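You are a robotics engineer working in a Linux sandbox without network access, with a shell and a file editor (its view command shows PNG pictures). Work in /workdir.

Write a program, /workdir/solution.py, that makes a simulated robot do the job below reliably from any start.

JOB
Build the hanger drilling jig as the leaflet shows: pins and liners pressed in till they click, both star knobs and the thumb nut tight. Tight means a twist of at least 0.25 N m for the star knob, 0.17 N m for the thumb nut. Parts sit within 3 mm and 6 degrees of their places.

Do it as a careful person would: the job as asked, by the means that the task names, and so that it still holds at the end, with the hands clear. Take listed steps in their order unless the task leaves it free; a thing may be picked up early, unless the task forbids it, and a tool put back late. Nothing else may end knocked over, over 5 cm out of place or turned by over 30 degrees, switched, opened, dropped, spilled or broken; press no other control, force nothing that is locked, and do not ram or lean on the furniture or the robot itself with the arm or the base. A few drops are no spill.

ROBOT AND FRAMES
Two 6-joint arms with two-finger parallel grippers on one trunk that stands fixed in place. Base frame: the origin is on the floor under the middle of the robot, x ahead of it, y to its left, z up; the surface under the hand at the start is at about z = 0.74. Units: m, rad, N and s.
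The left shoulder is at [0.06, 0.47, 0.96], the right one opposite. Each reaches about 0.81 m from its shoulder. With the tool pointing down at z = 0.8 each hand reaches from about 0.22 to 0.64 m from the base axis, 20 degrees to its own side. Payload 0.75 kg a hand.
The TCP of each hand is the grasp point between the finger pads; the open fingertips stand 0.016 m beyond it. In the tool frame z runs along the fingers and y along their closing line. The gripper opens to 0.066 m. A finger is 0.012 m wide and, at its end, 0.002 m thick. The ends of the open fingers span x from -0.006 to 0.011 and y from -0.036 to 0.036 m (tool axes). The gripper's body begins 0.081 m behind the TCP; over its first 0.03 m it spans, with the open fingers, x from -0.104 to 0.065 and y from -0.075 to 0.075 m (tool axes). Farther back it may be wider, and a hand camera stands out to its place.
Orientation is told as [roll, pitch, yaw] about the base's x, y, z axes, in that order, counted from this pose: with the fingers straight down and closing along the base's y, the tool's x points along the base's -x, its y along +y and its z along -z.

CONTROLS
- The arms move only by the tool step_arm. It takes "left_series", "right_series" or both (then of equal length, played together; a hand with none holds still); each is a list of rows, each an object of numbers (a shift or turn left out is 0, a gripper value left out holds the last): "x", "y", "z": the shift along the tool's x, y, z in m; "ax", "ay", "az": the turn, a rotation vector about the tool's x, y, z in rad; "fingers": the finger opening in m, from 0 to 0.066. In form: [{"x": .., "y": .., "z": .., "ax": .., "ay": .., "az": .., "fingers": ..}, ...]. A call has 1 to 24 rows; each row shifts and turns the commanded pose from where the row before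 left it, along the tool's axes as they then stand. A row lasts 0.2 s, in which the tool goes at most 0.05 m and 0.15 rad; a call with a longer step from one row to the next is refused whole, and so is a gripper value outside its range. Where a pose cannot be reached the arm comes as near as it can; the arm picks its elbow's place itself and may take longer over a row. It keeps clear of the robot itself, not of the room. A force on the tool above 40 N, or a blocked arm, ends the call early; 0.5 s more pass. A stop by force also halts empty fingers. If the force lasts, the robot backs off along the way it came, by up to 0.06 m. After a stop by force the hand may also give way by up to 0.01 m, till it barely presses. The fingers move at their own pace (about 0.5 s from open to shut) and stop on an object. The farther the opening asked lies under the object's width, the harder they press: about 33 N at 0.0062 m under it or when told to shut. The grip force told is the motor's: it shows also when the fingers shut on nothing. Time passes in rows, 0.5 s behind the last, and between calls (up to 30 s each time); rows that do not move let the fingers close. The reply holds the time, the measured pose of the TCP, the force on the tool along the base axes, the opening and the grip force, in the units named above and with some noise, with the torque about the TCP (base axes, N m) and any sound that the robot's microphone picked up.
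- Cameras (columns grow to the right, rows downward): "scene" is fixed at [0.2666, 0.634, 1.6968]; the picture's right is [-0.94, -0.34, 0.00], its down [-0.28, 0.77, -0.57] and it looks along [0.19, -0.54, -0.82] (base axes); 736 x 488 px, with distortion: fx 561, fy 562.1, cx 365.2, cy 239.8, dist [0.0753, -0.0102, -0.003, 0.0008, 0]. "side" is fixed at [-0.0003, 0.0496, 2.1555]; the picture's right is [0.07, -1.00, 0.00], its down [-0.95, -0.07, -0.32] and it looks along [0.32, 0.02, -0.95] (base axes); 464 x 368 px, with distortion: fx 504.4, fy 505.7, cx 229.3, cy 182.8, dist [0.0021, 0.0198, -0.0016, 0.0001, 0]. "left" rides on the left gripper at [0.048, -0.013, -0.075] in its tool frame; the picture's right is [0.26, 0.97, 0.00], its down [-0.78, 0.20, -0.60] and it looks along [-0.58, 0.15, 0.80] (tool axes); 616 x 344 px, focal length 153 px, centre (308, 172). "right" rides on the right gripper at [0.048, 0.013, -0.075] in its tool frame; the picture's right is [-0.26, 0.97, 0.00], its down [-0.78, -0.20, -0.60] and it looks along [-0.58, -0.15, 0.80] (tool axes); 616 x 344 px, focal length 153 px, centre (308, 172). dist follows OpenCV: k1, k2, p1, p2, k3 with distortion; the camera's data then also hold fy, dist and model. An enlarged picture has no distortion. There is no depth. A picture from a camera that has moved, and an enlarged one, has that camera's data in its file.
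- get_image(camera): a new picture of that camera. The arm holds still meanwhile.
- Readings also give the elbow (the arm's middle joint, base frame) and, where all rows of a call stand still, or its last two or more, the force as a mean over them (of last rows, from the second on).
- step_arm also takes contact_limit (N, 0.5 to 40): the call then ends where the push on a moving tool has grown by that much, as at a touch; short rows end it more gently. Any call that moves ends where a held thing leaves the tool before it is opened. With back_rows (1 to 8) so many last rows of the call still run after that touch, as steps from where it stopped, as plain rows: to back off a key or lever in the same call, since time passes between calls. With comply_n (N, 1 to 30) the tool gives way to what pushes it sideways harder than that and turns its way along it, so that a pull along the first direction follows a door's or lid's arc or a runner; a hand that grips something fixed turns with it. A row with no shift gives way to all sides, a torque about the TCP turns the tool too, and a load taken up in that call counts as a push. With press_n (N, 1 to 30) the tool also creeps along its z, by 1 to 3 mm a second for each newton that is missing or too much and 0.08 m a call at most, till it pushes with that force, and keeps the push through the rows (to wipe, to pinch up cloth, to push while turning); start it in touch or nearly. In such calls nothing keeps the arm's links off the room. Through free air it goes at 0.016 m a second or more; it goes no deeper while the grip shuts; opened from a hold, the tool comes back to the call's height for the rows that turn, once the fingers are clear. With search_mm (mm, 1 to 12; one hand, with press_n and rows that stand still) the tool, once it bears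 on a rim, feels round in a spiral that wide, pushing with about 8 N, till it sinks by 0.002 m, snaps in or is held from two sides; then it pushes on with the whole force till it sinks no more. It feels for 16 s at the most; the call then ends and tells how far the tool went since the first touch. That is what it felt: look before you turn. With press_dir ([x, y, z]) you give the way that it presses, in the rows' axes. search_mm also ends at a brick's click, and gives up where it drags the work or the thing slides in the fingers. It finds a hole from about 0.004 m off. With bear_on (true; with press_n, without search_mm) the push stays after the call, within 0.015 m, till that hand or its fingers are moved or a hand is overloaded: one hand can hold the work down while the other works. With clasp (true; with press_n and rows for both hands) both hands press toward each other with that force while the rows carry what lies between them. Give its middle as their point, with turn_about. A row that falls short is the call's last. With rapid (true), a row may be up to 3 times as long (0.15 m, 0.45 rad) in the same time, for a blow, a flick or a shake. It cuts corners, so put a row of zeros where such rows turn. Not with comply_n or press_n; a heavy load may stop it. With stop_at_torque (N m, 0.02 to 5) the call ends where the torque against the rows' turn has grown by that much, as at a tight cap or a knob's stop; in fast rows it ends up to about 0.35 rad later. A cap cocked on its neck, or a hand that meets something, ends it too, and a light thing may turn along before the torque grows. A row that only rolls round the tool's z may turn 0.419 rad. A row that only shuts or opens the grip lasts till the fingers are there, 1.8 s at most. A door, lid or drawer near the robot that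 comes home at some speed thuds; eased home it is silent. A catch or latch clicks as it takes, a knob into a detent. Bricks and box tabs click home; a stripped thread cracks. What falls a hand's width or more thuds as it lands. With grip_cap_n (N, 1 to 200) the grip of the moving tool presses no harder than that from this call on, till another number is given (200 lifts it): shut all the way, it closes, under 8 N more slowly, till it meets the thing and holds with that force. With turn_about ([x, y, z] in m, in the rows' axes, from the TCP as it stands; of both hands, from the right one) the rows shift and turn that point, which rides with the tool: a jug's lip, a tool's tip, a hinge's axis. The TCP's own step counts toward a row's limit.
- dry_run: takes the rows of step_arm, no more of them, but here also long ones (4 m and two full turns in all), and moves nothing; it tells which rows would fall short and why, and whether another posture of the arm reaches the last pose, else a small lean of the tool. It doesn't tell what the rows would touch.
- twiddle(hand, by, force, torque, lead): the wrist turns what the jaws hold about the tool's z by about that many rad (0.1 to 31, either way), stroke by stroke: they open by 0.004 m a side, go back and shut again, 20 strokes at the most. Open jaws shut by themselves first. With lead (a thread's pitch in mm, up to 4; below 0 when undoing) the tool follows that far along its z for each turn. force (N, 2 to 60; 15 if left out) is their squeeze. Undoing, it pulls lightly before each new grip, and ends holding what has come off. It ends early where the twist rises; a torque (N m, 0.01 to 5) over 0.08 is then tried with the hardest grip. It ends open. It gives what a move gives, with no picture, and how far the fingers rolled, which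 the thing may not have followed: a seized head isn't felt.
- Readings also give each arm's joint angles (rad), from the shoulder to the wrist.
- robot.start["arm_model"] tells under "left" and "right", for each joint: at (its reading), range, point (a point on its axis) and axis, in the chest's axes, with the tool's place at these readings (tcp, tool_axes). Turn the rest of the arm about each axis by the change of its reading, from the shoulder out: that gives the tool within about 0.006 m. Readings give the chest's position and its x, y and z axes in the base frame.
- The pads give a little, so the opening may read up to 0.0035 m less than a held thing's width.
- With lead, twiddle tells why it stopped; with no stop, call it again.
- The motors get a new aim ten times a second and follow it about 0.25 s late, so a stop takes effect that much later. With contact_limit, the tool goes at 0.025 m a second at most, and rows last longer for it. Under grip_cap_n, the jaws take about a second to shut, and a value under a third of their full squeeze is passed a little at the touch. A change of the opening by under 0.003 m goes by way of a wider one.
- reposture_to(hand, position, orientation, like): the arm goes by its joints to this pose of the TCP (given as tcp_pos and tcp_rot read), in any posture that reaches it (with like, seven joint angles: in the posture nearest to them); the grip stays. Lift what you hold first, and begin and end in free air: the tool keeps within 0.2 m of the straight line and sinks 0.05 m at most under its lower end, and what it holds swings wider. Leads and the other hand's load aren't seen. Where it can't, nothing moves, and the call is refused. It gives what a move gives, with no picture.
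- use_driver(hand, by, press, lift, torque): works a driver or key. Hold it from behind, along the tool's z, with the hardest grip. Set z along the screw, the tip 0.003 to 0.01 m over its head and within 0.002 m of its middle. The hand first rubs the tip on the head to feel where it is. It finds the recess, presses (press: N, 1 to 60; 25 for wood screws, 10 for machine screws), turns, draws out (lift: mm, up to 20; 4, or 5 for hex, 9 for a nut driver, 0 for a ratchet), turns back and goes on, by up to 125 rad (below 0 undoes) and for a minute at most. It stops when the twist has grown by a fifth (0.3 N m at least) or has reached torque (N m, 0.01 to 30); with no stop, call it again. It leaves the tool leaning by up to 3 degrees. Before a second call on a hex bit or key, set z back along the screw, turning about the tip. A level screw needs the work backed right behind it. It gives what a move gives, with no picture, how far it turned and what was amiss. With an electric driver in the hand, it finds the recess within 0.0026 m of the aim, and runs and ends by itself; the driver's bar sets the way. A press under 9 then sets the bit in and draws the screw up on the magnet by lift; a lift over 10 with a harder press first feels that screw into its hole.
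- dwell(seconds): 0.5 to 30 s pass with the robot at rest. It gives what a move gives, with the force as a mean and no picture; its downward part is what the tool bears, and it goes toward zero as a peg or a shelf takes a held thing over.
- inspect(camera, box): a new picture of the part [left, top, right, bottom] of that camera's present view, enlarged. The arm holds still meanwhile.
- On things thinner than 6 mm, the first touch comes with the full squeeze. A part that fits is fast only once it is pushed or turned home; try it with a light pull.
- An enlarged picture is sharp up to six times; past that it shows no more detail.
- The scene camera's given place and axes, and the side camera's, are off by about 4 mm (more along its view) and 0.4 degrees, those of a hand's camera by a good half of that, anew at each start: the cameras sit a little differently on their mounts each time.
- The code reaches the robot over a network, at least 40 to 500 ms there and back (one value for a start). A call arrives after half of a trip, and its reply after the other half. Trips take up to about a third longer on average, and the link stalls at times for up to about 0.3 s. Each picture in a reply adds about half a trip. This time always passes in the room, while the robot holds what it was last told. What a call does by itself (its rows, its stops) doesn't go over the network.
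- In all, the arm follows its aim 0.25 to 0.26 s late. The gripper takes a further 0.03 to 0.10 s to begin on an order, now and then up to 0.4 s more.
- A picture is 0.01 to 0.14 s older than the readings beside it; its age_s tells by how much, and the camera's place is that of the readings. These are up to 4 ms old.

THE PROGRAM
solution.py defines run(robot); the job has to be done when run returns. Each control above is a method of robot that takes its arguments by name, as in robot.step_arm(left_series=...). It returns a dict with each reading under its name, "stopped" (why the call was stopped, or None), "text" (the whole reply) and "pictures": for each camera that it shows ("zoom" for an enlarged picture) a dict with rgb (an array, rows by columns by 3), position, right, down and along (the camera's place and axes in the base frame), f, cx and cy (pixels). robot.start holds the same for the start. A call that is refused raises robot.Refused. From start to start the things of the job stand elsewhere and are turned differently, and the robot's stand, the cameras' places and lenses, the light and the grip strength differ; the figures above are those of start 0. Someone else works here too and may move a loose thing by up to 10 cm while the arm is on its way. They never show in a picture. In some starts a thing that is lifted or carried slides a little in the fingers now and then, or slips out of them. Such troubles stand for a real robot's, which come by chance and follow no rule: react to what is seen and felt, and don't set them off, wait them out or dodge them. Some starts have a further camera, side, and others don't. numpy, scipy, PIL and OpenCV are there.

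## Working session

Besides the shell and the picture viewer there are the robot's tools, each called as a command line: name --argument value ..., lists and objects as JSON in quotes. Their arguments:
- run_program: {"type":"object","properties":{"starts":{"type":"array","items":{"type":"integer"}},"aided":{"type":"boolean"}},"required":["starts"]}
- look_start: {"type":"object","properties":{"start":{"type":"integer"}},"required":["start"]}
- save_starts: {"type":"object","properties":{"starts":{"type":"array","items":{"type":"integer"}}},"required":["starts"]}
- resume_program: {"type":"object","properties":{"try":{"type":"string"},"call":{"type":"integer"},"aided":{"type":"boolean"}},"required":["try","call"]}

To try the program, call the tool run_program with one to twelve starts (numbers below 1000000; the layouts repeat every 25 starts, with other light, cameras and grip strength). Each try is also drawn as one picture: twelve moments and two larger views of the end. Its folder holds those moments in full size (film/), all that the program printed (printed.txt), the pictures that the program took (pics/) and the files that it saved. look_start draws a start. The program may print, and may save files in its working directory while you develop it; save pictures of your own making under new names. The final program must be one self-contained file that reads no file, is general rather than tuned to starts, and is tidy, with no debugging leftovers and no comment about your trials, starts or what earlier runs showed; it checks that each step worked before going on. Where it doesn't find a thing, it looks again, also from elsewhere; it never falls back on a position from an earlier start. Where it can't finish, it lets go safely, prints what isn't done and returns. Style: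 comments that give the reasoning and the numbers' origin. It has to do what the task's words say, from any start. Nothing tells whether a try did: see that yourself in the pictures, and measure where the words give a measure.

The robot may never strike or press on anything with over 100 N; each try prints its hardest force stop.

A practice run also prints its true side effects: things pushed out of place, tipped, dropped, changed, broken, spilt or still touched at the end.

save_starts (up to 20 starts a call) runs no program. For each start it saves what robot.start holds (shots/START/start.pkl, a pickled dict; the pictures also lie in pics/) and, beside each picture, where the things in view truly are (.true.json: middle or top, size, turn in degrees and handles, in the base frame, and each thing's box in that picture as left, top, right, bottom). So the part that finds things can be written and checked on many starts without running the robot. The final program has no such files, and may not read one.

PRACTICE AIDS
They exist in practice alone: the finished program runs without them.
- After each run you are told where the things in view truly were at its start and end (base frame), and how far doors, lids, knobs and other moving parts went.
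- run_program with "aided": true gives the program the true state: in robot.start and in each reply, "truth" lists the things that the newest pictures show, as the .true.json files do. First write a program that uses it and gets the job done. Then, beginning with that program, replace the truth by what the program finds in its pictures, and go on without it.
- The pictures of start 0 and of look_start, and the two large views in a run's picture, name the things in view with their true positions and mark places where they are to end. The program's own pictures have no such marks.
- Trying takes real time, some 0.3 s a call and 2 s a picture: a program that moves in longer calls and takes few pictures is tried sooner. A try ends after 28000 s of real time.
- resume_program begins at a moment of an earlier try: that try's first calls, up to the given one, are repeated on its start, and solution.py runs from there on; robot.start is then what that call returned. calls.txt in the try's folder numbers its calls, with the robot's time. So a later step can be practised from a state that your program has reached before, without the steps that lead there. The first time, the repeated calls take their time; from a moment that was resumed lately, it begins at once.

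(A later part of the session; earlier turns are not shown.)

```bash
cd /workdir; cat src/a_geom.py src/b_shapes.py src/c_parts.py
```

```text
"""Builds the hanger drilling jig.

The arms read their own pose some millimetres and degrees wrong, so each first calibrates itself
against the jig's base with its hand camera. Every thing is a small solid model whose outline is
fitted to the edges in a picture. That finds the parts, tells how a part sits in the fingers and
checks that it has come to its place. Poses are 4 x 4 matrices, in metres; sizes are given in mm.
"""
import functools
import itertools
import re
import pickle, time  #DBG

import cv2
import numpy as np
from numpy.linalg import inv, norm
from scipy.ndimage import binary_erosion, gaussian_filter
from scipy.optimize import least_squares
from scipy.spatial import ConvexHull
from scipy.spatial.transform import Rotation

MM = 1e-3
DEG = np.pi / 180
TABLE = 0.74
X, Y, Z = 0, 1, 2


# ---------------------------------------------------------------- poses

def pose(place=(0, 0, 0), axes=np.eye(3)):
    T = np.eye(4)
    T[:3, :3], T[:3, 3] = axes, place
    return T


def shift(x=0, y=0, z=0):
    return pose((x, y, z))


def turn(axis, angle):
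    """The turn about a coordinate axis; an array of angles gives an array of poses."""
    T = np.zeros(np.shape(angle) + (4, 4)) + np.eye(4)
    i, j = (axis + 1) % 3, (axis + 2) % 3
    T[..., i, i] = T[..., j, j] = np.cos(angle)
    T[..., j, i] = np.sin(angle)
    T[..., i, j] = -np.sin(angle)
    return T


def apply(T, points):
    return points @ np.swapaxes(T[..., :3, :3], -1, -2) + (T[:3, 3] if T.ndim == 2 else T[..., None, :3, 3])


def nudge(T, step):
    """T shifted by step[:3] and turned about its own origin by step[3:], along the outer axes."""
    return pose(T[:3, 3] + step[:3], cv2.Rodrigues(np.asarray(step[3:], float))[0] @ T[:3, :3])


def gap(A, B):
    """The step that nudges B to A."""
    return np.r_[A[:3, 3] - B[:3, 3], Rotation.from_matrix(A[:3, :3] @ B[:3, :3].T).as_rotvec()]


def spread(*mm_and_degrees):
    return np.array(mm_and_degrees) * [MM, MM, MM, DEG, DEG, DEG]


def wrap(angle, period=2 * np.pi):
    return (angle + period / 2) % period - period / 2


def grid(*axes):
    return np.stack(np.meshgrid(*axes, indexing='ij'), -1)


DOWN = turn(Y, np.pi)


def leaning(yaw, lean):
    """The tool's axes with level jaws and the fingers leaning from straight down towards yaw."""
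    return turn(Z, yaw) @ turn(Y, -lean) @ DOWN


# ---------------------------------------------------------------- solid models

class Box:
    def __init__(self, length, width, bottom, top, x=0, y=0):
        self.middle = np.array([x, y, (bottom + top) / 2]) * MM
        self.half = np.array([length, width, top - bottom]) * MM / 2

    def depth(self, points):
        """About how deep the points lie inside; negative outside."""
        d = self.half - np.abs(points - self.middle)
        return np.minimum(np.minimum(d[..., 0], d[..., 1]), d[..., 2])

    def creases(self):
        """For each edge: points on it, its direction and two directions across it."""
        for k in range(3):
            along, a, b = np.roll(np.eye(3), -k, 0)
            n = int(self.half[k] / MM + 1.3)
            line = np.outer((np.arange(n) + 0.5) / n * 2 - 1, along)
            for i, j in itertools.product((-1, 1), repeat=2):
                yield np.broadcast_arrays(self.middle + (line + i * a + j * b) * self.half, along, a, b)

    def limbs(self, eye):
        return []


class Rod:
    """An upright cylinder with chamfers below and above; lobes make it a star of five."""

    def __init__(self, diameter, bottom, top, chamfers=(0, 0), x=0, y=0, lobes=0):
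        r, (low, high) = diameter / 2, chamfers
        profile = [(r - low, bottom)] * (low > 0) + [(r, bottom + low), (r, top - high)]
        self.r, self.z = np.array(profile + [(r - high, top)] * (high > 0)).T * MM
        self.foot, self.lobes = np.array([x, y, 0]) * MM, lobes * MM

    def depth(self, points):
        x, y, z = np.moveaxis(points - self.foot, -1, 0)
        r = np.interp(z, self.z, self.r)
        if self.lobes:
            r = r + self.lobes * np.cos(5 * np.arctan2(y, x))
        return np.minimum(r - np.hypot(x, y), np.minimum(z - self.z[0], self.z[-1] - z))

    def creases(self):
        n = 12 * int(self.r.max() / MM / 3 + 1.6)
        a = np.arange(n)[:, None] * 2 * np.pi / n
        out, round_ = np.c_[np.cos(a), np.sin(a), 0 * a], np.c_[-np.sin(a), np.cos(a), 0 * a]
        for r, z in zip(self.r, self.z):
            r = r + self.lobes * np.cos(5 * a)
            along = round_ * r - out * 5 * self.lobes * np.sin(5 * a)
            yield np.broadcast_arrays(self.foot + out * r + [0, 0, z], along, out, np.eye(3)[Z])

    def limbs(self, eye):
        """Points on the two upright lines where the wall turns away from the eye."""
        x, y, _ = eye - self.foot
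        r = self.r.max()
        if self.lobes or np.hypot(x, y) <= r:
            return []
        low, high = self.z[self.r == r]
        n = int((high - low) / MM / 1.5 + 0.8)
        heights = np.outer(low + (high - low) * (np.arange(n) + 0.5) / n, [0, 0, 1])
        angles = np.arctan2(y, x) + np.arccos(r / np.hypot(x, y)) * np.array([-1, 1])
        return [self.foot + heights + [r * np.cos(a), r * np.sin(a), 0] for a in angles]


class Shape:
    """Bodies, less cuts, plus posts that stand in the cuts."""

    def __init__(self, bodies, cuts=(), posts=()):
        self.bodies, self.cuts, self.posts = bodies, cuts, posts
        creases = [c for b in (*bodies, *cuts, *posts) for c in b.creases()]
        points, along, a, b = map(np.vstack, zip(*creases))
        # A crease is real where the solid fills neither none, half nor all of a ring round it.
        ring = (np.arange(8) + 0.5) * np.pi / 4
        inside = sum(self.depth(points + 0.3 * MM * (np.cos(t) * a + np.sin(t) * b)) > 0 for t in ring)
        self.points, self.along = points[inside % 4 > 0], along[inside % 4 > 0]
        self.low, self.high = self.points.min(0), self.points.max(0)
        self.all_points = points  #DBG

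    def depth(self, points):
        d = np.max([b.depth(points) for b in self.bodies], 0)
        for b in self.cuts:
            d = np.minimum(d, -b.depth(points))
        for b in self.posts:
            d = np.maximum(d, b.depth(points))
        return d

    def edges(self, eye):
        points = np.vstack([self.points] + [p for b in (*self.bodies, *self.posts) for p in b.limbs(eye)])
        return points, np.vstack([self.along, np.tile([0, 0, 1], (len(points) - len(self.points), 1))])

    def hides(self, points, eye):
        """Which points lie behind the shape; each ray is sampled within the bounding box."""
        rays = eye - points + 1e-9
        a, b = (self.low - points) / rays, (self.high - points) / rays
        near, far = np.minimum(a, b).max(1).clip(0), np.maximum(a, b).min(1).clip(None, 1)
        hidden = far > near
        if hidden.any():
            t = near[hidden, None] + (far - near)[hidden, None] * np.linspace(0.1, 1, 24) ** 2
            samples = points[hidden, None] + t[..., None] * rays[hidden, None]
            hidden[hidden] = (self.depth(samples) > 0.12 * MM).any(1)
        return hidden


class Group:
    """Shapes with their poses, taken as one rigid thing."""

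    def __init__(self, members):
        self.members = members

    def edges(self, eye):
        found = [(s.edges(apply(inv(T), eye)), T) for s, T in self.members]
        return (np.vstack([apply(T, points) for (points, _), T in found]),
                np.vstack([along @ T[:3, :3].T for (_, along), T in found]))

    def hides(self, points, eye):
        hidden = np.zeros(len(points), bool)
        for shape, T in self.members:
            back = inv(T)
            hidden[~hidden] = shape.hides(apply(back, points[~hidden]), apply(back, eye))
        return hidden


class Convex:
    def __init__(self, corners):
        self.planes = ConvexHull(corners).equations

    def hides(self, points, eye):
        a = points @ self.planes[:, :3].T + self.planes[:, 3]
        b = self.planes[:, :3] @ eye + self.planes[:, 3]
        t = a / (a - b + 1e-12)
        return np.where(b < a, t, 0).max(1).clip(0) < np.where(b > a, t, 1).min(1).clip(None, 1)


def finger_shapes(opening):
    """The fingers in the tool's frame, a little too large, as what blocks the hand camera's view."""
    sections = [(-2.5, 12.5, -1.5, 4.5, 17), (-22, 23, 3, 28, -38), (-29, 31, 4, 30, -52), (-29, 31, 4, 30, -70)]
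    shapes = []
    for side in (-1, 1):
        rings = [np.array([(x, side * (opening / 2 / MM + y), z) for x in (x0, x1) for y in (y0, y1)]) * MM
                 for x0, x1, y0, y1, z in sections]
        shapes += [(Convex(np.vstack(piece)), np.eye(4)) for piece in (rings[:2], rings[1:])]
    return Group(shapes)


# ---------------------------------------------------------------- the kit, as measured in close-up pictures

def skin(shape, step=1.5 * MM):
    """Points all over a shape's surface."""
    points = grid(*(np.linspace(a + 1e-4, b - 1e-4, int((b - a) / step) + 2) for a, b in zip(shape.low, shape.high)))
    inside = shape.depth(points) > 0
    return points[inside & ~binary_erosion(inside)]


class Kind:
    """A sort of part, upright, with its origin under its middle.

    ways: in how many turns about its axis it looks the same (0: it is round).
    grips: where the pads may take it, best first: (height, width, turns of the closing line from y).
    rests: how else it can lie on a table, as turns (axis, degrees).
    reversible: it looks the same upside down.
    weight: in N, for the sag of the arm; the heavy ones are reckoned as aluminium.
    """

    def __init__(self, name, colour, shape, ways=0, grips=(), rests=(), reversible=False, weight=0.4):
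        self.name, self.colour, self.shape, self.ways, self.grips = name, colour, shape, ways, grips
        self.skin, self.weight = skin(shape), weight
        self.middle = np.array([0, 0, shape.high[2] / 2])
        self.radius = norm(shape.points - self.middle, axis=1).max()
        rests = [turn(axis, angle * DEG) @ shift(*-self.middle) for axis, angle in [(X, 0), *rests]]
        self.rests = [shift(z=-apply(T, shape.points)[:, 2].min()) @ T for T in rests]
        self.spins = turn(Z, np.arange(ways or 24) * 2 * np.pi / (ways or 24))
        flipped = self.spins @ shift(*2 * self.middle) @ turn(X, np.pi)
        self.twins = np.vstack([self.spins, flipped]) if reversible else self.spins


BOTH = (-1, 1)
BASE = Kind('base', 'steel', Shape(
    [Box(170, 230, 0.5, 17.6)] + [Rod(8, 17, 18.5, x=i * 73, y=j * 103) for i in BOTH for j in BOTH],
    [Box(131.5, 41.3, 6, 17.6), Box(34, 74, 6, 17.6)] + [Box(61.6, 27.6, 15, 17.6, y=j * 85) for j in BOTH]
    + [Rod(10, 3, 17.6, x=70, y=j * 45) for j in BOTH],
    [Rod(9.8, 10, 92.5, (0, 1), y=j * 85) for j in BOTH]))
RACK = Kind('rack', 'wood', Shape(
    [Box(160, 102, 0, 28)], [Rod(d, 8, 28, x=x, y=j * 30) for x, d in ((-58, 21), (0, 14.5), (58, 10)) for j in BOTH]), 1)

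ACROSS = [np.eye(4)]
ENDWISE = [turn(X, k * np.pi / 2) for k in BOTH]
PIN = Kind('stop pin', 'steel', Shape([Rod(10, 0, 11.5, (1, 0)), Rod(16, 11.5, 40, (0.6, 1.5))]),
           0, [(29, 16, ACROSS), (22, 16, ACROSS)], [(Y, 90), (Y, 180)])
STRIP = Kind('backing strip', 'wood', Shape([Box(130, 39.8, 0.4, 11.6)]),
             2, [(7, 40, ACROSS), (8.5, 40, ACROSS), (6, 12, ENDWISE)], [(X, 90)], True)
RISER = Kind('riser', 'blue', Shape([Box(60, 26, 0, 47.8)], [Rod(11.6, 0, 47.8)]),
             2, [(35, 26, ACROSS), (24, 26, ACROSS), (24, 48, ENDWISE)], [(X, 90), (Y, 90)], True, 1.9)
# The plate hangs level from its own stud, which the jaws can take from any side.
PLATE = Kind('guide plate', 'red', Shape(
    [Box(50, 200, 0.3, 11.6), Box(140, 50, 0.3, 11.6)],
    [Box(41.3, 21.2, 9, 11.6)] + [Rod(11, 0.3, 11.6, y=j * 85) for j in BOTH] + [Rod(20, 0.3, 11.6, x=j * 45) for j in BOTH],
    [Rod(5.4, 9, 35.8, (0, 0.6))]), 2, [(22, 6, turn(Z, np.arange(0, 180, 15) * DEG))], weight=4.3)
WASHER = Kind('washer', 'steel', Shape([Rod(25, 0, 8, (0.7, 0.7))], [Rod(10.8, 0, 8)]),
              0, [(6.5, 25, ACROSS), (8.3, 25, ACROSS), (4, 25, ACROSS)], [(Y, 90)], True)
# A star knob is held between a lobe and the hollow opposite.
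KNOB = Kind('star knob', 'black', Shape([Rod(21.8, 0, 15.7), Rod(38.3, 15.7, 28, (0, 3.3), lobes=1.85)]),
            5, [(20.5, 38.5, [shift(1.8 * MM) @ turn(Z, k * np.pi / 2) for k in BOTH])], [(Y, 90), (Y, 180)])
LINER = Kind('liner', 'brass', Shape([Rod(19.9, 0, 12.2, (0.8, 0)), Rod(26, 12.2, 19.7, (0, 0.7))], [Rod(14.3, 0, 19.7)]),
             0, [(18.5, 26, ACROSS), (20.3, 26, ACROSS), (16, 26, ACROSS)], [(Y, 90), (Y, 76), (Y, 180)])
BUSHING = Kind('bushing', 'steel', Shape(
    [Rod(14.1, 0, 19.3, (0.8, 0)), Rod(32, 19.3, 23, (0, 0.7)), Rod(23.8, 23, 37, (0, 0.7))], [Rod(9, 0, 37)]),
    0, [(31.5, 24, ACROSS), (21, 32, ACROSS)], [(Y, 106), (Y, 180)])
KEEPER = Kind('keeper bar', 'yellow', Shape([Box(39.7, 20, 0, 16.1), Box(64, 20, 16.1, 20.9)], [Rod(7.1, 0, 20.9)]),
              2, [(13, 20, ACROSS), (10.5, 21, ENDWISE)], [(X, 90), (Y, 180)])
NUT = Kind('thumb nut', 'brass', Shape([Rod(18.5, 0, 8), Rod(25, 8, 17.8, (0, 0.7))], [Rod(6.4, 0, 17.8)]),
           0, [(13, 25, ACROSS)], [(Y, 90), (Y, 180)])
KINDS = [PIN, STRIP, RISER, PLATE, WASHER, KNOB, LINER, BUSHING, KEEPER, NUT]


class Place:
    """Where a part belongs on its holder. It goes the last depth (mm) down a hole or a stud."""

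    def __init__(self, kind, holder, x, y, z, depth):
        self.kind, self.holder, self.T, self.depth = kind, holder, shift(x * MM, y * MM, z * MM), depth * MM


# The leaflet's steps in their order. The base's studs end 93.5 mm over the table, the risers at
# 64 mm and the plate at 76 mm; the plate's own stud ends 35.8 mm over its underside.
STEPS = [[Place(PIN, BASE, 70, j * 45, 6.2, 11.5) for j in BOTH],
         [Place(STRIP, BASE, 0, 0, 6, 11.5)],
         [Place(RISER, BASE, 0, j * 85, 15, 78.5) for j in BOTH],
         [Place(PLATE, BASE, 0, 0, 64, 29.5)],
         [Place(WASHER, BASE, 0, j * 85, 76, 17.5) for j in BOTH],
         [Place(KNOB, BASE, 0, j * 85, 84, 9.5) for j in BOTH],
         [Place(LINER, PLATE, j * 45, 0, -0.4, 12.2) for j in BOTH],
         [Place(BUSHING, PLATE, j * 45, 0, 0.8, 19.3) for j in BOTH],
         [Place(KEEPER, PLATE, 0, 0, 9, 26.8)],
         [Place(NUT, PLATE, 0, 0, 29.9, 5.9)]]
PRESSED, POCKETED = (PIN, LINER), (STRIP, RISER, KEEPER)
# The threads are M10 and M6: the pitch, the twist (N m) that the job calls tight, and how far
# under its width the part is gripped while it runs down (about 5 N a millimetre).
SCREWED = {KNOB: (1.5 * MM, 0.25, 2.5 * MM), NUT: (1 * MM, 0.17, 5 * MM)}


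class Part:
    """place: where it has been put in. home: it is also down, clicked or tight."""

    def __init__(self, kind, T):
        self.kind, self.T, self.place, self.home, self.lost, self.mishaps = kind, T, None, False, False, 0

    @property
    def middle(self):
        return apply(self.T, self.kind.middle)

    @property
    def skin(self):
        return apply(self.T, self.kind.skin)
```

```bash
cd /workdir; cat src/d_vision.py src/e_arm.py
```

```text
# ---------------------------------------------------------------- fitting outlines to pictures

class View:
    """A picture without distortion, its camera's pose and the things that block its sight."""

    def __init__(self, picture):
        self.rgb, self.f = picture['rgb'], picture['f']
        self.centre = np.array([picture['cx'], picture['cy']]) - 0.5
        self.size = np.array(self.rgb.shape[1::-1])
        u, _, v = np.linalg.svd(np.transpose([picture[k] for k in ('right', 'down', 'along')]))
        self.T = pose(picture['position'], u @ v)
        self.blockers = []  # (shape, pose in the camera's frame)
        # In logarithms, an edge has the same strength in any light.
        self.log = cv2.GaussianBlur(np.log(self.rgb.astype(np.float32) + 25), (0, 0), 0.8)
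        self.maps = {}

    def pixel(self, points):
        c = (points - self.T[:3, 3]) @ self.T[:3, :3]
        return self.f * c[..., :2] / np.maximum(c[..., 2:], 1e-3) + self.centre

    def sees(self, points, others=()):
        uv = self.pixel(points)
        seen = ((uv > 2) & (uv < self.size - 3)).all(-1)
        front = Group([(shape, self.T @ T) for shape, T in self.blockers] + list(others))
        seen[seen] = ~front.hides(points[seen], self.T[:3, 3])
        return seen

    def outline(self, shape, T, others=()):
        """The shape's visible edge points, with their pixels and the normals there."""
        points, along = shape.edges(apply(inv(T), self.T[:3, 3]))
        points, along = apply(T, points), along @ T[:3, :3].T
        seen = self.sees(points, [(shape, T), *others])
        points, along = points[seen], along[seen]
        uv = self.pixel(points)
        t = self.pixel(points + 1e-4 * along / norm(along, axis=1, keepdims=True)) - uv
        return points, uv, t[:, ::-1] * [-1, 1] / (norm(t, axis=1, keepdims=True) + 1e-9)

    def slopes(self, points, normals, origin):
        """How far each edge point's pixel moves along its normal as the thing is nudged."""
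        c = (points - self.T[:3, 3]) @ self.T[:3, :3]
        d = np.c_[normals, -(normals * c[:, :2]).sum(1) / c[:, 2]] * self.f / c[:, 2:] @ self.T[:3, :3].T
        return np.c_[d, np.cross(points - origin, d)]

    def edges_across(self, uv, normals, reach):
        """The strength (0 to 1) and offset of the edges met along each normal."""
        steps = np.arange(-reach - 2, reach + 3)
        line = 0
        for aside in (-1.5, 0, 1.5):
            at = (uv + aside * normals[:, ::-1] * [1, -1])[:, None] + steps[:, None] * normals[:, None]
            line = line + cv2.remap(self.log, at.astype(np.float32), None, cv2.INTER_LINEAR,
                                    borderMode=cv2.BORDER_REPLICATE) / 3
        change = (line[:, 2:] - line[:, :-2]) / 2
        grey = change.mean(-1)
        # Changes of colour count double: shadows make none.
        g = np.sqrt(grey ** 2 + 4 * ((change - grey[..., None]) ** 2).sum(-1))
        a, b, c = g[:, :-2], g[:, 1:-1], g[:, 2:]
        peak = (b > a) & (b >= c)
        offset = steps[2:-2] + np.where(peak, (a - c) / (2 * (a - 2 * b + c) - 1e-9), 0)
        return peak * b ** 2 / (b ** 2 + FAINT ** 2), offset

    def edge_maps(self, cell):
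        """Edge strength in eight directions, pooled over cells of that many pixels."""
        if cell not in self.maps:
            mix = np.float32([[1 / 3, 1 / 3, 1 / 3], [1.41, -1.41, 0], [0.82, 0.82, -1.63]])
            gx, gy = (cv2.Sobel(self.log, -1, *order, scale=1 / 8) @ mix.T for order in ((1, 0), (0, 1)))
            u, v = (gx * gx - gy * gy).sum(-1), 2 * (gx * gy).sum(-1)
            strength, double_angle = np.hypot(u, v), np.arctan2(v, u)
            strength /= strength + FAINT ** 2
            maps = []
            for k in range(8):
                e = cv2.blur(strength * np.maximum(np.cos(double_angle - k * np.pi / 4), 0) ** 2, (2, 2))
                e = cv2.dilate(e, np.ones((cell | 1, cell | 1), np.uint8))[cell // 2::cell, cell // 2::cell]
                maps.append(np.pad(cv2.GaussianBlur(e, (0, 0), 0.6), 1))
            self.maps[cell] = np.array(maps)
        return self.maps[cell]

    def agreement(self, uv, normals, cell):
        """The pooled edge strength at these pixels; nothing outside the picture."""
        maps = self.edge_maps(cell)
        u, v = np.moveaxis(np.clip(uv / cell + 1, 0, np.array(maps.shape[:0:-1]) - 1).astype(int), -1, 0)
        return maps[np.rint(np.arctan2(normals[:, 1], normals[:, 0]) / np.pi * 8).astype(int) % 8, v, u]


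FAINT = 0.025  # an edge of this slope, in log brightness a pixel, counts half: about twice the grain


class Fit:
    """Draws a shape's outline onto the edges in the views, starting at T.

    sigma tells how far it may lie from prior (or T), along the given axes. score is the share of
    the outline that ends on an edge, and weight the inverse covariance of the pose.
    """

    def __init__(self, views, shape, T, sigma, others=(), reaches=(12, 6, 4), prior=None, axes=np.eye(3)):
        prior = T if prior is None else prior
        frame = np.kron(np.eye(2), axes)
        belief = frame @ np.diag(sigma ** -2) @ frame.T
        self.T, self.score, self.weight, self.count = T, 0, belief, 0
        for reach in reaches:
            seen = [(view, *view.outline(shape, self.T, others)) for view in views]
            seen = [(view.slopes(points, normals, self.T[:3, 3]), *view.edges_across(uv, normals, reach))
                    for view, points, uv, normals in seen if len(points) >= 12]
            if not seen:
                return
            slopes, strength, offset = map(np.vstack, zip(*seen))
            step, strayed = np.zeros(6), gap(self.T, prior)
            # Each point is drawn to all edges near it at first, and in the end only to the nearest.
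            for blur in np.geomspace(reach / 2, max(reach / 10, 0.8), 8):
                miss = offset - (slopes @ step)[:, None]
                pull = strength * np.exp(-miss ** 2 / (2 * blur ** 2))
                total = pull.sum(1)
                # Neighbouring points share their errors, so four count as one.
                weighted = slopes.T * (total / (total + 0.3) / blur ** 2 / 4)
                self.weight = weighted @ slopes + belief
                force = weighted @ ((pull * miss).sum(1) / (total + 1e-9)) - belief @ (step + strayed)
                step = step + np.linalg.solve(self.weight, force)
            self.T = nudge(self.T, step)
        miss = offset - (slopes @ step)[:, None]
        self.score, self.count = (strength * np.exp(-miss ** 2 / (2 * 1.2 ** 2))).max(1).mean(), len(miss)


def sweep(views, shape, T, shifts, coarse, others=()):
    """How well the outline agrees with the edges for each shift of T, to within coarse metres."""
    total, count = np.zeros(len(shifts)), 0
    for view in views:
        points, _, normals = view.outline(shape, T, others)
        if len(points) >= 12:
            cell = int(np.clip(coarse * view.f / norm(points.mean(0) - view.T[:3, 3]), 2, 8))
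            every = len(points) // 150 + 1
            points, normals = points[::every], normals[::every]
            total += view.agreement(view.pixel(points + shifts[:, None]), normals, cell).sum(1)
            count += len(points)
    return total / max(count, 1)


def peaks(scores, shifts, apart, most):
    """The indices of the best scores whose shifts lie apart."""
    scores, found = scores.copy(), []
    while len(found) < most and scores.max() > 0:
        found.append(scores.argmax())
        scores[norm(shifts - shifts[found[-1]], axis=1) < apart] = 0
    return found


def level_shifts(reach, step):
    steps = np.arange(-reach, reach + step / 2, step)
    return grid(steps, steps, [0]).reshape(-1, 3)


def locate(views, shape, guesses, sigma, reach, step, others=(), most=3, axes=np.eye(3)):
    """The best fit among those that start within reach of a guessed pose, along the first two axes."""
    shifts, starts = level_shifts(reach, step) @ axes.T, []
    for T in guesses:
        scores = sweep(views, shape, T, shifts, step, others)
        starts += [(scores[k], shift(*shifts[k]) @ T) for k in peaks(scores, shifts, 2.5 * step, most)]
    starts = [start for _, start in sorted(starts, key=lambda s: -s[0])[:most]] or guesses[:1]
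    wide = int(np.clip(2 * step * views[0].f / norm(starts[0][:3, 3] - views[0].T[:3, 3]), 6, 24))
    return max((Fit(views, shape, start, sigma, others, (wide, wide // 2 + 2, 4), axes=axes) for start in starts),
               key=lambda fit: fit.score)


# ---------------------------------------------------------------- the arms

# Link lengths and joint limits from robot.start['arm_model']; its third joint is a dummy.
ELBOW, FOREARM, HAND = (0.05955, 0, 0.3), 0.3, 0.1997
UPPER_ARM, STRAIGHT = norm(ELBOW), np.arctan2(ELBOW[0], ELBOW[2])
LIMITS = np.array([[-3.05, -1.81, STRAIGHT, -3.05, -1.83, -3.05], [3.05, 1.22, 3.10, 3.05, 2.19, 3.05]])
STIFFNESS = np.array([43, 265, 227, 10, 37, 10])  # N m a radian, from the forces read in test pushes
FULL_OPENING = 0.066
PAD = np.array([5, 0, 10]) * MM  # the middle of the patch with which a finger holds


def shoulder(side):
    return shift(0.06, 0.47 * side, 0.96)


def forward(side, q):
    """The tool's pose at joint angles q; side is 1 for the left arm and -1 for the right."""
    q = np.moveaxis(q, -1, 0)
    return (shoulder(side) @ turn(Z, -side * q[0]) @ turn(Y, q[1]) @ shift(*ELBOW)
            @ turn(Y, q[2] - np.pi / 2) @ shift(FOREARM) @ turn(X, -side * q[3]) @ turn(Y, q[4])
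            @ turn(X, -side * q[5]) @ shift(HAND) @ turn(Y, np.pi / 2))


def backward(side, T, like=np.zeros(6)):
    """Joint angles for T, with the forearm's roll nearest to like. Beyond reach the elbow is straight."""
    x, y, z = np.moveaxis(T[..., :3, 3] - HAND * T[..., :3, 2] - shoulder(side)[:3, 3], -1, 0)
    bend = np.arccos(np.clip((x * x + y * y + z * z - UPPER_ARM ** 2 - FOREARM ** 2) / (2 * UPPER_ARM * FOREARM), -1, 1))
    swing = np.arctan2(y, x)
    raised = np.arctan2(np.hypot(x, y), z) - np.arctan2(FOREARM * np.sin(bend), UPPER_ARM + FOREARM * np.cos(bend))
    M = turn(Y, np.pi / 2 - raised - bend) @ turn(Z, -swing) @ T @ turn(Y, -np.pi / 2)
    roll, pitch = -side * np.arctan2(M[..., 1, 0], -M[..., 2, 0]), np.arccos(M[..., 0, 0].clip(-1, 1))
    twist = -side * np.arctan2(M[..., 0, 1], M[..., 0, 2])
    flip = np.abs(wrap(roll - like[..., 3])) > np.pi / 2
    return np.stack([-side * swing, raised - STRAIGHT, bend + STRAIGHT, wrap(roll + np.pi * flip),
                     np.where(flip, -pitch, pitch), wrap(twist + np.pi * flip)], -1)


def lever(q):
    """How far out from the shoulder the wrist is."""
    return UPPER_ARM * np.sin(q[..., 1] + STRAIGHT) + FOREARM * np.sin(q[..., 1] + q[..., 2])


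class Mishap(Exception):
    """A step has not gone as planned, and is to be tried anew."""


class Arm:
    # What the readings leave out, and about how large it is: each joint's zero (6), the shoulder's
    # pose relative to the jig (6), the camera's seat on the hand (6) and the links' bending (3).
    DOUBT = np.r_[[0.05] * 6, spread(8, 8, 4, 0.3, 0.3, 1), spread(2.5, 2.5, 2.5, 0.25, 0.25, 0.25), [0.01] * 3]

    def __init__(self, robot, name):
        self.robot, self.name, self.side = robot, name, 1 if name == 'left' else -1
        self.errors, self.sightings = np.zeros(len(self.DOUBT)), []
        self.clicked, self.part, self.held = False, None, None  # held: the part's pose in the tool's frame
        self.read(robot.start)
        self.command = forward(self.side, self.q)
        self.wide = View(robot.start['pictures'][name])
        self.seat = inv(self.command) @ self.wide.T

    def read(self, reply):
        own = {key[len(self.name) + 1:]: value for key, value in reply.items() if key.startswith(self.name)}
        T = pose(own['tcp_pos'], Rotation.from_euler('xyz', own['tcp_rot']).as_matrix()) @ DOWN
        self.q = backward(self.side, T, np.delete(own['joint angles'], 2))
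        self.opening, self.stopped, self.text = own['width'], reply['stopped'], reply['text']
        # A catch snaps as it takes, and pops if the part comes out again.
        for sound in re.findall('snap|click|pop', ''.join(re.findall('(?m)^heard.*', self.text))):
            self.clicked = sound != 'pop'
        self.force, self.torque = np.array(own['contact_force']), np.array(own['ft_torque'])
        self.reply = reply  #DBG
        CLOCK[0] = reply['time_s']  #DBG

    # -- the calibrated model

    def bending(self, q, errors):
        """Each joint's error: its zero, and a part that grows with the weight on it."""
        load = np.stack([lever(q) - 0.45, np.sin(q[..., 1] + q[..., 2]) - 0.8,
                         np.sin(q[..., 1] + q[..., 2] + q[..., 4]) - 0.4], -1)
        return errors[:6] + load * errors[18:] @ np.eye(6)[[1, 2, 4]]

    def stand(self, errors):
        return nudge(shoulder(self.side), errors[6:12]) @ inv(shoulder(self.side))

    def model(self, q, errors):
        return self.stand(errors) @ forward(self.side, q + self.bending(q, errors))

    def joints(self, T, like=np.zeros(6)):
        """The angles that the arm reads when the tool truly is at T."""
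        q = backward(self.side, inv(self.stand(self.errors)) @ T, like)
        return q - self.bending(q - self.errors[:6], self.errors)

    def hand_at(self, q):
        return self.model(q, self.errors)

    @property
    def hand(self):
        return self.hand_at(self.q)

    @property
    def mount(self):
        return nudge(self.seat, self.errors[12:18])

    def calibrate(self, view, known, fit):
        """Adds a sighting of a thing whose pose is known, and refits the model to all sightings."""
        # However sharp the picture, the model itself is good to 0.3 mm and 0.1 degrees only.
        doubt = inv(fit.weight) + np.diag(spread(0.3, 0.3, 0.3, 0.1, 0.1, 0.1) ** 2)
        self.sightings.append((view.q, inv(view.T) @ fit.T, known, inv(np.linalg.cholesky(doubt))))
        q, seen, true, whiten = map(np.array, zip(*self.sightings))

        def misfit(scaled):
            errors = scaled * self.DOUBT
            T = self.model(q, errors) @ nudge(self.seat, errors[12:18]) @ seen
            turned = Rotation.from_matrix((T @ inv(true))[:, :3, :3]).as_rotvec()
            return np.r_[(whiten @ np.c_[(T - true)[:, :3, 3], turned][..., None]).ravel(), scaled]

        result = least_squares(misfit, self.errors / self.DOUBT, loss='soft_l1', f_scale=3)
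        self.errors = result.x * self.DOUBT
        self.misfit = misfit(result.x)[:-len(self.DOUBT)].reshape(-1, 6)  #DBG

    # -- the hand camera

    def look(self, point, radius):
        """An enlarged picture of what lies within radius of the point."""
        self.wide.T = self.hand @ self.mount
        return self.view(self.wide.pixel(point + radius * np.vstack([np.eye(3), -np.eye(3)])))

    def view(self, pixels):
        view = enlarge(self.robot, self.name, self.wide.size, pixels)
        view.q = backward(self.side, view.T @ inv(self.seat), self.q)
        view.T = self.hand_at(view.q) @ self.mount
        view.blockers = [(finger_shapes(self.opening), inv(self.mount))]
        return view

    # -- moving

    def aim(self, q, heading, push=(0, 0, 0)):
        """The command that brings the joints to q, each coming along its heading, and there exerts push (N).

        Measured in free air: each joint comes to rest sag below its command, and friction stops it
        a further band short of that.
        """
        sag = np.array([0, 0.041 * lever(q), 0.011, -0.001, 0.001, 0])
        band = np.array([0.004, 0.0265 * lever(q) + 0.001, 0.010, 0.003, 0.003, 0.006])
        pads = apply(forward(self.side, q + 1e-5 * np.eye(7, 6)), PAD[None])[:, 0]
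        torques = (pads[:6] - pads[6]) / 1e-5 @ np.add(push, [0, 0, self.part.kind.weight if self.part else 0])
        return q - sag + band * np.clip(heading / [0.0005, 0.001, 0.001, 0.002, 0.002, 0.004], -1, 1) + torques / STIFFNESS

    def swing(self, q, extra=0, high=False):
        """Goes by the joints to q. A long swing may overshoot, so with high it aims as if from below."""
        aim = self.aim(q, np.where([0, high, 0, 0, 0, 0], -1, q - self.q)) + extra
        was = self.q  #DBG
        T = forward(self.side, aim)
        rpy = Rotation.from_matrix((T @ DOWN)[:3, :3]).as_euler('xyz')
        try:
            self.read(self.robot.reposture_to(hand=self.name, position=T[:3, 3].tolist(), orientation=rpy.tolist(),
                                              like=np.insert(aim, 2, 0).tolist()))
        except self.robot.Refused as refusal:
            raise Mishap(f'the {self.name} arm refused a move ({refusal})') from refusal
        self.command = None if self.stopped else T
        note('swing', arm=self.name, was=was, want=q, aim=aim, got=self.q, force=self.force, torque=self.torque)  #DBG
        tell(self)  #DBG
        self.check()

    def check(self, touch_is_fine=False):
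        if self.part and (self.opening < 2.5 * MM or 'left the tool' in (self.stopped or '')):
            part, self.part = self.part, None
            part.T, part.lost = self.hand @ self.held, True
            raise Mishap(f'the {part.kind.name} slipped out')
        if self.stopped and not (touch_is_fine and ('as much as was asked' in self.stopped or 'torque' in self.stopped)):
            raise Mishap(f'the {self.name} arm was stopped ({self.stopped})')

    def rows(self, aims, opening=None, rapid=False):
        """Rows for step_arm through these commands, within its limits of 0.05 m and 0.15 rad a row."""
        if self.command is None:
            self.swing(self.q)
        rows = []
        for aim in aims:
            start, step = self.command, gap(forward(self.side, aim), self.command)
            n = int(max(norm(step[:3]) / 0.045, norm(step[3:]) / 0.145) / (3 if rapid else 1)) + 1
            for k in range(n):
                T = nudge(start, step * (k + 1) / n)
                row = dict(zip(('x', 'y', 'z', 'ax', 'ay', 'az'), gap(inv(self.command) @ T, np.eye(4)).tolist()))
                rows.append(row if opening is None else {**row, 'fingers': float(opening)})
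                self.command = T
        return rows

    def play(self, rows, **options):
        for k in range(0, len(rows), 24):
            self.read(self.robot.step_arm(**{self.name + '_series': rows[k:k + 24]}, **options))
            tell(self)  #DBG
            if self.stopped or 'out of reach' in self.text:
                self.command = None
                break
        self.check('contact_limit' in options or 'stop_at_torque' in options)

    def aims(self, poses, was, push=(0, 0, 0)):
        aims = []
        for T in poses:
            q = self.joints(T, was)
            aims.append(self.aim(q, q - was, push))
            was = q
        return aims

    def line(self, T, pace):
        """The commands for going straight to T, by pace a row."""
        start, step = self.hand, gap(T, self.hand)
        n = int(max(norm(step[:3]) / pace, norm(step[3:]) / 0.12)) + 1
        return self.aims([nudge(start, step * (k + 1) / n) for k in range(n)], self.q)

    def glide(self, T, pace=12 * MM, opening=None, **options):
        self.play(self.rows(self.line(T, pace), opening), **options)

    def lower(self, T):
        """Goes slowly down to T; tells whether nothing stopped it. Friction alone reads up to 15 N."""
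        self.glide(T, 5 * MM, contact_limit=22)
        return not self.stopped

    def settle(self, T, within=MM, tries=3):
        """Corrects the pose till the pads, or the held part's foot, are that near sideways; height matters less.

        Every move ends with a scatter of about 0.7 mm, so much less than a millimetre is not to be had.
        """
        q, extra, before = self.joints(T, self.q), 0, 0
        point = self.held if self.part else pose(PAD)
        for _ in range(tries):
            off = gap(T @ point, self.hand @ point)
            if norm(off[:2]) < within and abs(off[2]) < 1.5 * within and norm(off[3:]) < 20 * within:
                break
            # A joint that stays short on the same side needs more than the usual push.
            short = q - self.q
            extra, before = np.where(short * before > 0, extra + short / 2, 0), short
            self.swing(q, extra)
        note('settle', tries=_, off=gap(T, self.hand))  #DBG

    def grip(self, opening, **options):
        self.play([{'fingers': float(opening)}], **options)

    def off(self, goal):
        """How far the held part is from the goal."""
        return gap(self.hand @ self.held, goal)

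    def tool(self, goal, height=0):
        """The tool's pose that has the held part that high over the goal."""
        return shift(z=height) @ goal @ inv(self.held)


def enlarge(robot, camera, size, pixels):
    """The least enlargement, six times at most, of a camera's picture that holds these pixels."""
    low, high = pixels.min(0).clip(0, size), pixels.max(0).clip(0, size)
    span = size * max(((high - low) / size).max(), 1 / 6)
    corner = np.clip((low + high - span) / 2, 0, size - span)
    box = np.rint(np.r_[corner, corner + span]).astype(int).tolist()
    return View(robot.inspect(camera=camera, box=box)['pictures']['zoom'])
#DBG{

CLOCK, LOG, BEGAN = [0], [], time.time()
np.set_printoptions(precision=1, suppress=True, linewidth=200)
def say(*words): print('%6.1f' % CLOCK[0], *words)
def tell(arm):
    lines = [l for l in arm.text.splitlines() if not l.startswith(('left_', 'right_', 'chest', 'time_s', 'left joints', 'right joints', 'stops so far', 'stopped in'))]
    if lines or arm.stopped: say('   >>', arm.stopped, lines)
def note(tag, **data): LOG.append(dict(tag=tag, t=CLOCK[0], **data))
def mmdeg(g): return np.r_[g[:3] / MM, g[3:] / DEG]
def pack(view):
    return dict(jpg=cv2.imencode('.jpg', view.rgb, [cv2.IMWRITE_JPEG_QUALITY, 97, cv2.IMWRITE_JPEG_SAMPLING_FACTOR, cv2.IMWRITE_JPEG_SAMPLING_FACTOR_444])[1], T=view.T, f=view.f, centre=view.centre, q=getattr(view, 'q', None),
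                blockers=[([(m.planes) for m, _ in s.members] if isinstance(s, Group) else None, T) for s, T in view.blockers])
def unpack(d):
    v = View(dict(rgb=cv2.imdecode(d['jpg'], 1), f=d['f'], cx=d['centre'][0] + .5, cy=d['centre'][1] + .5, position=d['T'][:3, 3], right=d['T'][:3, 0], down=d['T'][:3, 1], along=d['T'][:3, 2]))
    v.q = d['q']
    for planes, T in d['blockers']:
        if planes is None: continue
        members = []
        for p in planes:
            c = Convex.__new__(Convex); c.planes = p; members.append((c, np.eye(4)))
        v.blockers.append((Group(members), T))
    return v
def dump(): pickle.dump(LOG, open('log.pkl', 'wb')); say('real seconds', round(time.time() - BEGAN))
#DBG}
#DBG{
def show(arm, goal, tag=''):
    say('   ', tag, mmdeg(arm.off(goal)), 'F', arm.force, 'M', arm.torque * 10, 'w %.1f' % (arm.opening / MM))
#DBG}
```

```bash
cd /workdir; cat src/f_room.py src/g_setup.py src/h_plan.py
```

```text
# ---------------------------------------------------------------- keeping clear of things

def loft(sections, step):
    """Points on a body whose cross sections are the rectangles (x0, x1, y0, y1, z), in mm."""
    points = []
    for a, b in zip(sections, sections[1:]):
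        for x0, x1, y0, y1, z in np.linspace(a, b, int(abs(a[4] - b[4]) / step) + 2):
            face = grid(np.linspace(x0, x1, int((x1 - x0) / step) + 2), np.linspace(y0, y1, int((y1 - y0) / step) + 2), [z])
            rim = np.ones(face.shape[:3], bool)
            rim[1:-1, 1:-1] = z == sections[0][4]
            points.append(face[rim])
    return np.unique(np.vstack(points), axis=0) * MM


# The hand in the tool's frame, from the task's figures and from pictures: one fingertip, the rest
# of that finger, then the rail, the camera, the bracket opposite it and the wrist.
TIP = loft([(0, 10.5, 0, 2, 15.5), (-6, 13, 1.5, 8, 0), (-12, 18, 3, 14, -16)], 6)
FINGER = loft([(-14, 20, 3, 16, -22), (-27, 29, 6, 28, -52), (-27, 29, 6, 28, -70)], 14)
BODY = np.vstack([loft([(-25, 31, -76, 76, -78), (-25, 31, -76, 76, -110)], 17),
                  loft([(38, 65, -26, 26, -73), (38, 68, -26, 26, -90), (40, 60, -26, 26, -115)], 17),
                  loft([(-104, -98, -25, 25, -96), (-117, -50, -25, 25, -123)], 19),
                  loft([(-35, 35, -45, 45, -125), (-35, 35, -45, 45, -235)], 40)])
CORNERS = BODY[ConvexHull(BODY).vertices]


def pair(points, opening):
    return np.vstack([(points + [0, opening / 2, 0]) * [1, side, 1] for side in BOTH])


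class Relief:
    """How high things stand over the table, in cells of 2 mm."""
    CORNER, CELL, SIZE = np.array([0.1, -0.75]), 2 * MM, (425, 750)

    def __init__(self, heights=None):
        self.heights = np.full(self.SIZE, TABLE, np.float32) if heights is None else heights.copy()
        self.widened = {}

    @classmethod
    def cells(cls, points):
        index = ((points[..., :2] - cls.CORNER) / cls.CELL).astype(int)
        return index[..., 0].clip(0, cls.SIZE[0] - 1), index[..., 1].clip(0, cls.SIZE[1] - 1)

    def add(self, points):
        np.maximum.at(self.heights, self.cells(points), points[:, 2])

    def headroom(self, points, berth):
        """The least height of the points over anything within berth (mm) of them."""
        if berth not in self.widened:
            disc = cv2.getStructuringElement(cv2.MORPH_ELLIPSE, (berth // 2 * 2 + 1,) * 2)
            self.widened[berth] = cv2.dilate(self.heights, disc)
        return (points[..., 2] - self.widened[berth][self.cells(points)]).min(-1)


def bulk(arm, opening=None):
    """Points on the hand and on what it holds, in the tool's frame."""
    points = [pair(np.vstack([TIP, FINGER]), opening or arm.opening)[::2], BODY]
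    if arm.part:
        points.append(apply(arm.held, arm.part.kind.skin[::len(arm.part.kind.skin) // 300 + 1]))
    return np.vstack(points)


def clear_over(T, points, relief, least):
    """T, raised by least or more, till the points are over all things near them."""
    return shift(z=np.clip(8 * MM - relief.headroom(apply(T, points), 16), least, 95 * MM)) @ T


def travel(arm, q, relief):
    """Goes to q by the joints, with a stop or two at which the shoulder is raised if things are in the way.

    The way is kept low, so that a part that slips out does not fall far.
    """
    start, share = arm.q, np.linspace(0, 1, 41)
    T = arm.hand_at(start + share[:, None] * (q - start))
    room, height = relief.headroom(apply(T, bulk(arm)), 16), T[:, 2, 3]
    wanted = np.minimum(room[0] + 0.2 * share, room[-1] + 0.2 * (1 - share)).clip(None, 25 * MM) - 5 * MM
    # reposture_to takes another way, or none, if the tool would sink 0.05 m under its lower end.
    lift = np.maximum(wanted - room, height[[0, -1]].min() - 0.035 - height).clip(0, 0.15)
    lift = lift / norm(T[:, :2, 3] - shoulder(arm.side)[:2, 3], axis=1)
    stops, raised = (), 0
    if lift.any():
        ways = [(s,) for s in share[4:-1:4]] + [(a, b) for a in (0.02, 0.1, 0.25) for b in (0.75, 0.9, 0.98)]
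        needs = [(lift[1:-1] / np.interp(share[1:-1], [0, *w, 1], [0] + [1] * len(w) + [0])).max() for w in ways]
        raised, stops = min(zip(needs, ways), key=lambda way: way[0] + 0.04 * len(way[1]))
    note('travel', arm=arm.name, start=start, q=q, stops=stops, raised=raised, room=room)  #DBG
    for stop in [start + s * (q - start) - [0, raised, 0, 0, 0, 0] for s in stops] + [q]:
        arm.swing(stop, high=True)


# ---------------------------------------------------------------- finding the base and calibrating on it

class Stuck(Exception):
    """The job cannot go on."""


def within_reach(arm, T, span=0.575):
    """T, drawn in towards the shoulder if the wrist would be farther off than span."""
    wrist = T[:3, 3] - HAND * T[:3, 2] - shoulder(arm.side)[:3, 3]
    inward = max(0, 1 - np.sqrt(max(span ** 2 - wrist[2] ** 2, 0)) / norm(wrist[:2]))
    return shift(*-inward * wrist[:2]) @ T


def bearing(arm, point):
    x, y, _ = point - shoulder(arm.side)[:3, 3]
    return np.arctan2(y, x)


def parked(arm):
    """Out to the side and back, off the table and out of the cameras' way."""
    return backward(arm.side, shift(0.22, 0.55 * arm.side, 1.04) @ leaning(0.45 * arm.side, 0))


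def find_base(robot):
    size = np.array(robot.start['pictures']['scene']['rgb'].shape[1::-1])
    whole = enlarge(robot, 'scene', size, np.array([0 * size, size]))
    guesses = [shift(0.5, 0, TABLE) @ turn(Z, yaw * DEG) for yaw in (0, -5, 5)]
    fit = locate([whole], BASE.shape, guesses, spread(20, 20, 2, 0.3, 0.3, 3), 0.35, 5 * MM)
    note('base', view=pack(whole), T=fit.T)  #DBG
    say('base', mmdeg(gap(fit.T, np.eye(4))), fit.score)  #DBG
    return shift(*fit.T[:2, 3], TABLE) @ turn(Z, gap(fit.T, np.eye(4))[5])


# Each sight of the base: the yaw off the arm's bearing and the lean (degrees), and the distance (m).
# They differ widely so that every joint's error shows; the first ones keep well clear of everything.
SIGHTS = [(0, 25, 0.24), (0, 40, 0.34), (45, 35, 0.22), (70, 10, 0.17), (0, 0, 0.17), (-70, 10, 0.17),
          (-45, 35, 0.2), (0, 45, 0.17)]


def calibrate(arm, base, relief):
    middle = apply(base, np.array([0, 0, 0.02]))
    guesses = [nudge(base, spread(0, 0, z, 0, 0, yaw)) for z in range(-40, 41, 20) for yaw in range(-8, 9, 4)]
    views = []
    for yaw, lean, distance in SIGHTS:
        T = pose(middle) @ leaning(bearing(arm, middle) + yaw * DEG, lean * DEG) @ shift(z=-distance)
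        travel(arm, arm.joints(within_reach(arm, T)), relief)
        view = arm.look(middle, 0.14)
        rough = len(arm.sightings) < 3
        fit = locate([view], BASE.shape, guesses if rough else [base], spread(30, 30, 30, 6, 6, 6),
                     0.08 if rough else 0.02, 5 * MM, most=6 if rough else 3)
        say('sight', arm.name, mmdeg(gap(fit.T, base)), '%.2f' % fit.score, fit.count)  #DBG
        if fit.score > 0.5:
            arm.calibrate(view, base, Fit([view], BASE.shape, fit.T, spread(30, 30, 30, 6, 6, 6), reaches=(4,)))
        views.append(view)
    for view in views:
        view.T = arm.hand_at(view.q) @ arm.mount
    say('errors', arm.errors * 1e3, 'misfit', '%.2f' % arm.misfit.std())  #DBG
    return views


# Where the left hand's camera stands to survey the table, and the point on it that it looks at.
# Each point of the table is seen from two sides at least.
STATIONS = [((0.47, 0.22, 1.08), (0.66, 0.22)), ((0.42, 0.20, 1.08), (0.49, 0.20)), ((0.31, 0.22, 1.08), (0.33, 0.22)),
            ((0.24, 0.42, 1.05), (0.39, 0.36)), ((0.30, 0.45, 1.05), (0.61, 0.36))]
BAND = 145  # the fingers leave this many rows free at the top of a hand camera's picture


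def survey_from(arm, eye, target, relief):
    """Two pictures side by side, with the target in the middle of the free band."""
    x, y, z = np.r_[target, TABLE] - eye
    tilt = np.arctan2(np.hypot(x, y), -z) + np.arctan2(arm.wide.centre[1] - BAND / 2, arm.wide.f)
    camera = pose(eye) @ leaning(np.arctan2(y, x), tilt) @ turn(Z, np.pi / 2)
    travel(arm, arm.joints(within_reach(arm, camera @ inv(arm.mount))), relief)
    return [arm.view(np.array([[left, 0], [left + 250, BAND]])) for left in (70, 296)]


def survey(arm, relief):
    mirror = np.array([1, arm.side, 1])
    return [view for eye, target in STATIONS for view in survey_from(arm, eye * mirror, target * mirror[:2], relief)]


# ---------------------------------------------------------------- choosing grasps

SLACK = 10 * MM  # how much wider than a part the jaws open round it
HOVER = 45 * MM
STROKE = 72 * DEG  # a fifth of a turn brings the star knob's next lobe to the pad


@functools.cache
def grasps(kind):
    """The tool's poses in the part's frame, with the width held and what each costs."""
    found = []
    for rank, (height, width, frames) in enumerate(kind.grips):
        hand = np.vstack([pair(np.vstack([TIP, FINGER]), (width + 5) * MM), BODY])
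        for frame in frames:
            G = shift(z=height * MM) @ frame @ turn(Y, np.arange(-180, 180, 5) * DEG) @ DOWN @ shift(*-PAD)
            found += [(T, width * MM, rank) for T in G[kind.shape.depth(apply(G, hand)).max(1) < -0.5 * MM]]
    return tuple(map(np.array, zip(*found)))


def beyond(value, soft, hard):
    """A cost that begins at soft, grows to 4 at hard and is endless past it."""
    share = np.maximum((value - soft) / (hard - soft), 0)
    return np.where(share > 1, np.inf, 4 * share ** 2)


def posture_cost(arm, tools):
    """Keeps off the ends of the reach and of the joints, the robot's own body and the wrist's dead point."""
    q = arm.joints(tools)
    bend = q[..., 2] + min(arm.errors[2], 0) - STRAIGHT
    # Found with dry_run: the robot keeps its hand 0.085 m off a box that ends at x = 0.1 and z = 0.78.
    body = norm((apply(forward(arm.side, q), CORNERS)[..., [X, Z]] - [0.1, 0.78]).clip(0), axis=-1).min(-1)
    return (beyond(-body, -0.11, -0.092) + beyond(bend, 0.65, 0.25) + beyond(q[..., 2], 2.3, 2.62) + beyond(np.abs(q[..., 4]), 0.45, 0.15)
            + beyond(q[..., 4], 0, -0.6) + 2 * (q[..., 4] < 0) + beyond(q[..., 4], 1.8, 2.1) + beyond(q[..., 1], 0.95, 1.15)
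            + beyond(np.abs(q[..., 5]), 1.7, 2.85))


def hand_cost(arm, tools, widths, relief, rise, turning=0):
    """What it costs to have the open hand at each pose, to come down by rise and to turn about the part."""
    lean = np.arccos(-tools[:, 2, 2].clip(-1, 1))
    cost = (lean / (30 * DEG)) ** 2 + (tools[:, 2, 1] / 0.07) ** 2
    cost += np.maximum(posture_cost(arm, tools), posture_cost(arm, shift(z=rise) @ tools) - 1)
    for angle in (0, turning / 2, turning) if turning else (0,):
        ok = np.flatnonzero(np.isfinite(cost))
        T = tools[ok]
        if angle:
            pads = apply(T, PAD[None])[:, 0]
            T = turn(Z, -angle) @ T
            T[:, :3, 3] += pads - apply(T, PAD[None])[:, 0]
            cost[ok] += posture_cost(arm, T) / 2
        T = T.astype(np.float32)
        sideways = (T[:, None, :3, 1] * (widths[ok, None, None] + SLACK) / 2).astype(np.float32)
        for points, berths, margin in ((TIP, (2, 6, 10), 0.7 * MM), (FINGER, (8, 14), 3 * MM), (BODY, (12, 20), 4 * MM)):
            if points is BODY:
                at = apply(T, np.float32(points))
            else:
                at = np.hstack([apply(T, np.float32(points * [1, s, 1])) + s * sideways for s in BOTH])
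            for berth, price in zip(berths, (np.inf, 2, 0.7)):
                cost[ok[relief.headroom(at, berth) < margin]] += price
    return cost


def grasp_costs(arms, kind, poses, relief, rise=HOVER, turning=0):
    """For each pose of the part, arm and grasp: the least cost, and the tool's pose that has it."""
    G, widths, ranks = grasps(kind)
    costs, tools = np.full((len(poses), len(arms), len(G)), np.inf), np.zeros((len(poses), len(arms), len(G), 4, 4))
    ways = kind.twins[:, None] @ G
    # The jaws must be about level, and the fingers must point down by 15 degrees or more.
    up = np.einsum('pi,tgij->ptgj', poses[:, 2, :3], ways[..., :3, :3])
    p, t, g = np.nonzero((np.abs(up[..., 1]) < 0.14) & (up[..., 2] < -0.25))
    T = poses[p] @ ways[t, g]
    for a, arm in enumerate(arms):
        cost = hand_cost(arm, T, widths[g], relief, rise, turning) + ranks[g] * 0.7
        order = np.argsort(-cost)
        costs[p[order], a, g[order]], tools[p[order], a, g[order]] = cost[order], T[order]
    return costs, tools


def free_poses(kind, rests, relief, spots):
    """Poses in which the part could be laid down on the table at these spots."""
    poses = []
    for k in rests:
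        yaws = [0] if k == 0 and not kind.ways else np.arange(0, 360 / (kind.ways if k == 0 else 1), 15)
        poses += [shift(*spot) @ turn(Z, yaw * DEG) @ kind.rests[k] for spot in spots for yaw in yaws]
    poses = np.array(poses)
    outline = apply(poses, kind.shape.points[::len(kind.shape.points) // 150 + 1])
    outline[..., 2] = TABLE
    return poses[relief.headroom(outline, 12) > -MM]


class Move:
    """One carry: this arm takes the part at the tool's pose, and brings it to the target."""

    def __init__(self, cost, arm, tool, width, target, last):
        self.cost, self.arm, self.tool, self.width, self.target, self.last = cost, arm, tool, width, target, last


def plan(arms, part, goal, relief, spots, handicap):
    """The first move of the cheapest way to bring the part to the goal (a pose and a depth), or None.

    If no single grasp serves both ends, the part is laid down on the way, up to three times: to
    hand it to the other arm, to turn it round or to stand it up. With no goal it is just laid aside.
    """
    kind = part.kind
    first, tools = grasp_costs(arms, kind, part.T[None], relief)
    first = first + handicap
    total, targets = first + np.inf, part.T[None]
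    if goal:
        last = 2 * grasp_costs(arms, kind, goal[0][None], relief, goal[1] + 8 * MM, STROKE * (kind in SCREWED))[0]
        total, targets = first + last, goal[0][None]
    if total.min() > 22 and np.isfinite(first.min() + (last.min() if goal else 0)):
        upright = np.abs(part.T[2, 2]) > 0.9 and any(twin[2, 2] * part.T[2, 2] > 0 for twin in kind.twins)
        stops = free_poses(kind, [0] if upright else range(len(kind.rests)), relief, spots)
        stops = stops[norm(stops[:, :2, 3] - part.T[:2, 3], axis=1) > 0.04 * (not goal)]
        # Every further carry takes time and may go wrong: it counts 12.
        between = grasp_costs(arms, kind, stops, relief)[0] + 6
        rest = np.full(len(stops), np.inf) if goal else 12 * (stops[:, 2, 2] < 0.9)
        for _ in range(3 if goal else 0):
            onward = np.minimum(last[0], (between + rest[:, None, None]).min(0, initial=np.inf))
            rest = (between + onward).min((1, 2), initial=np.inf)
        total, targets = np.vstack([total, first + between + rest[:, None, None]]), np.vstack([targets, stops])
    k, a, g = np.unravel_index(total.argmin(), total.shape)
    if np.isfinite(total[k, a, g]):
        return Move(total[k, a, g], arms[a], tools[0, a, g], grasps(kind)[1][g], targets[k], k == 0)
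```

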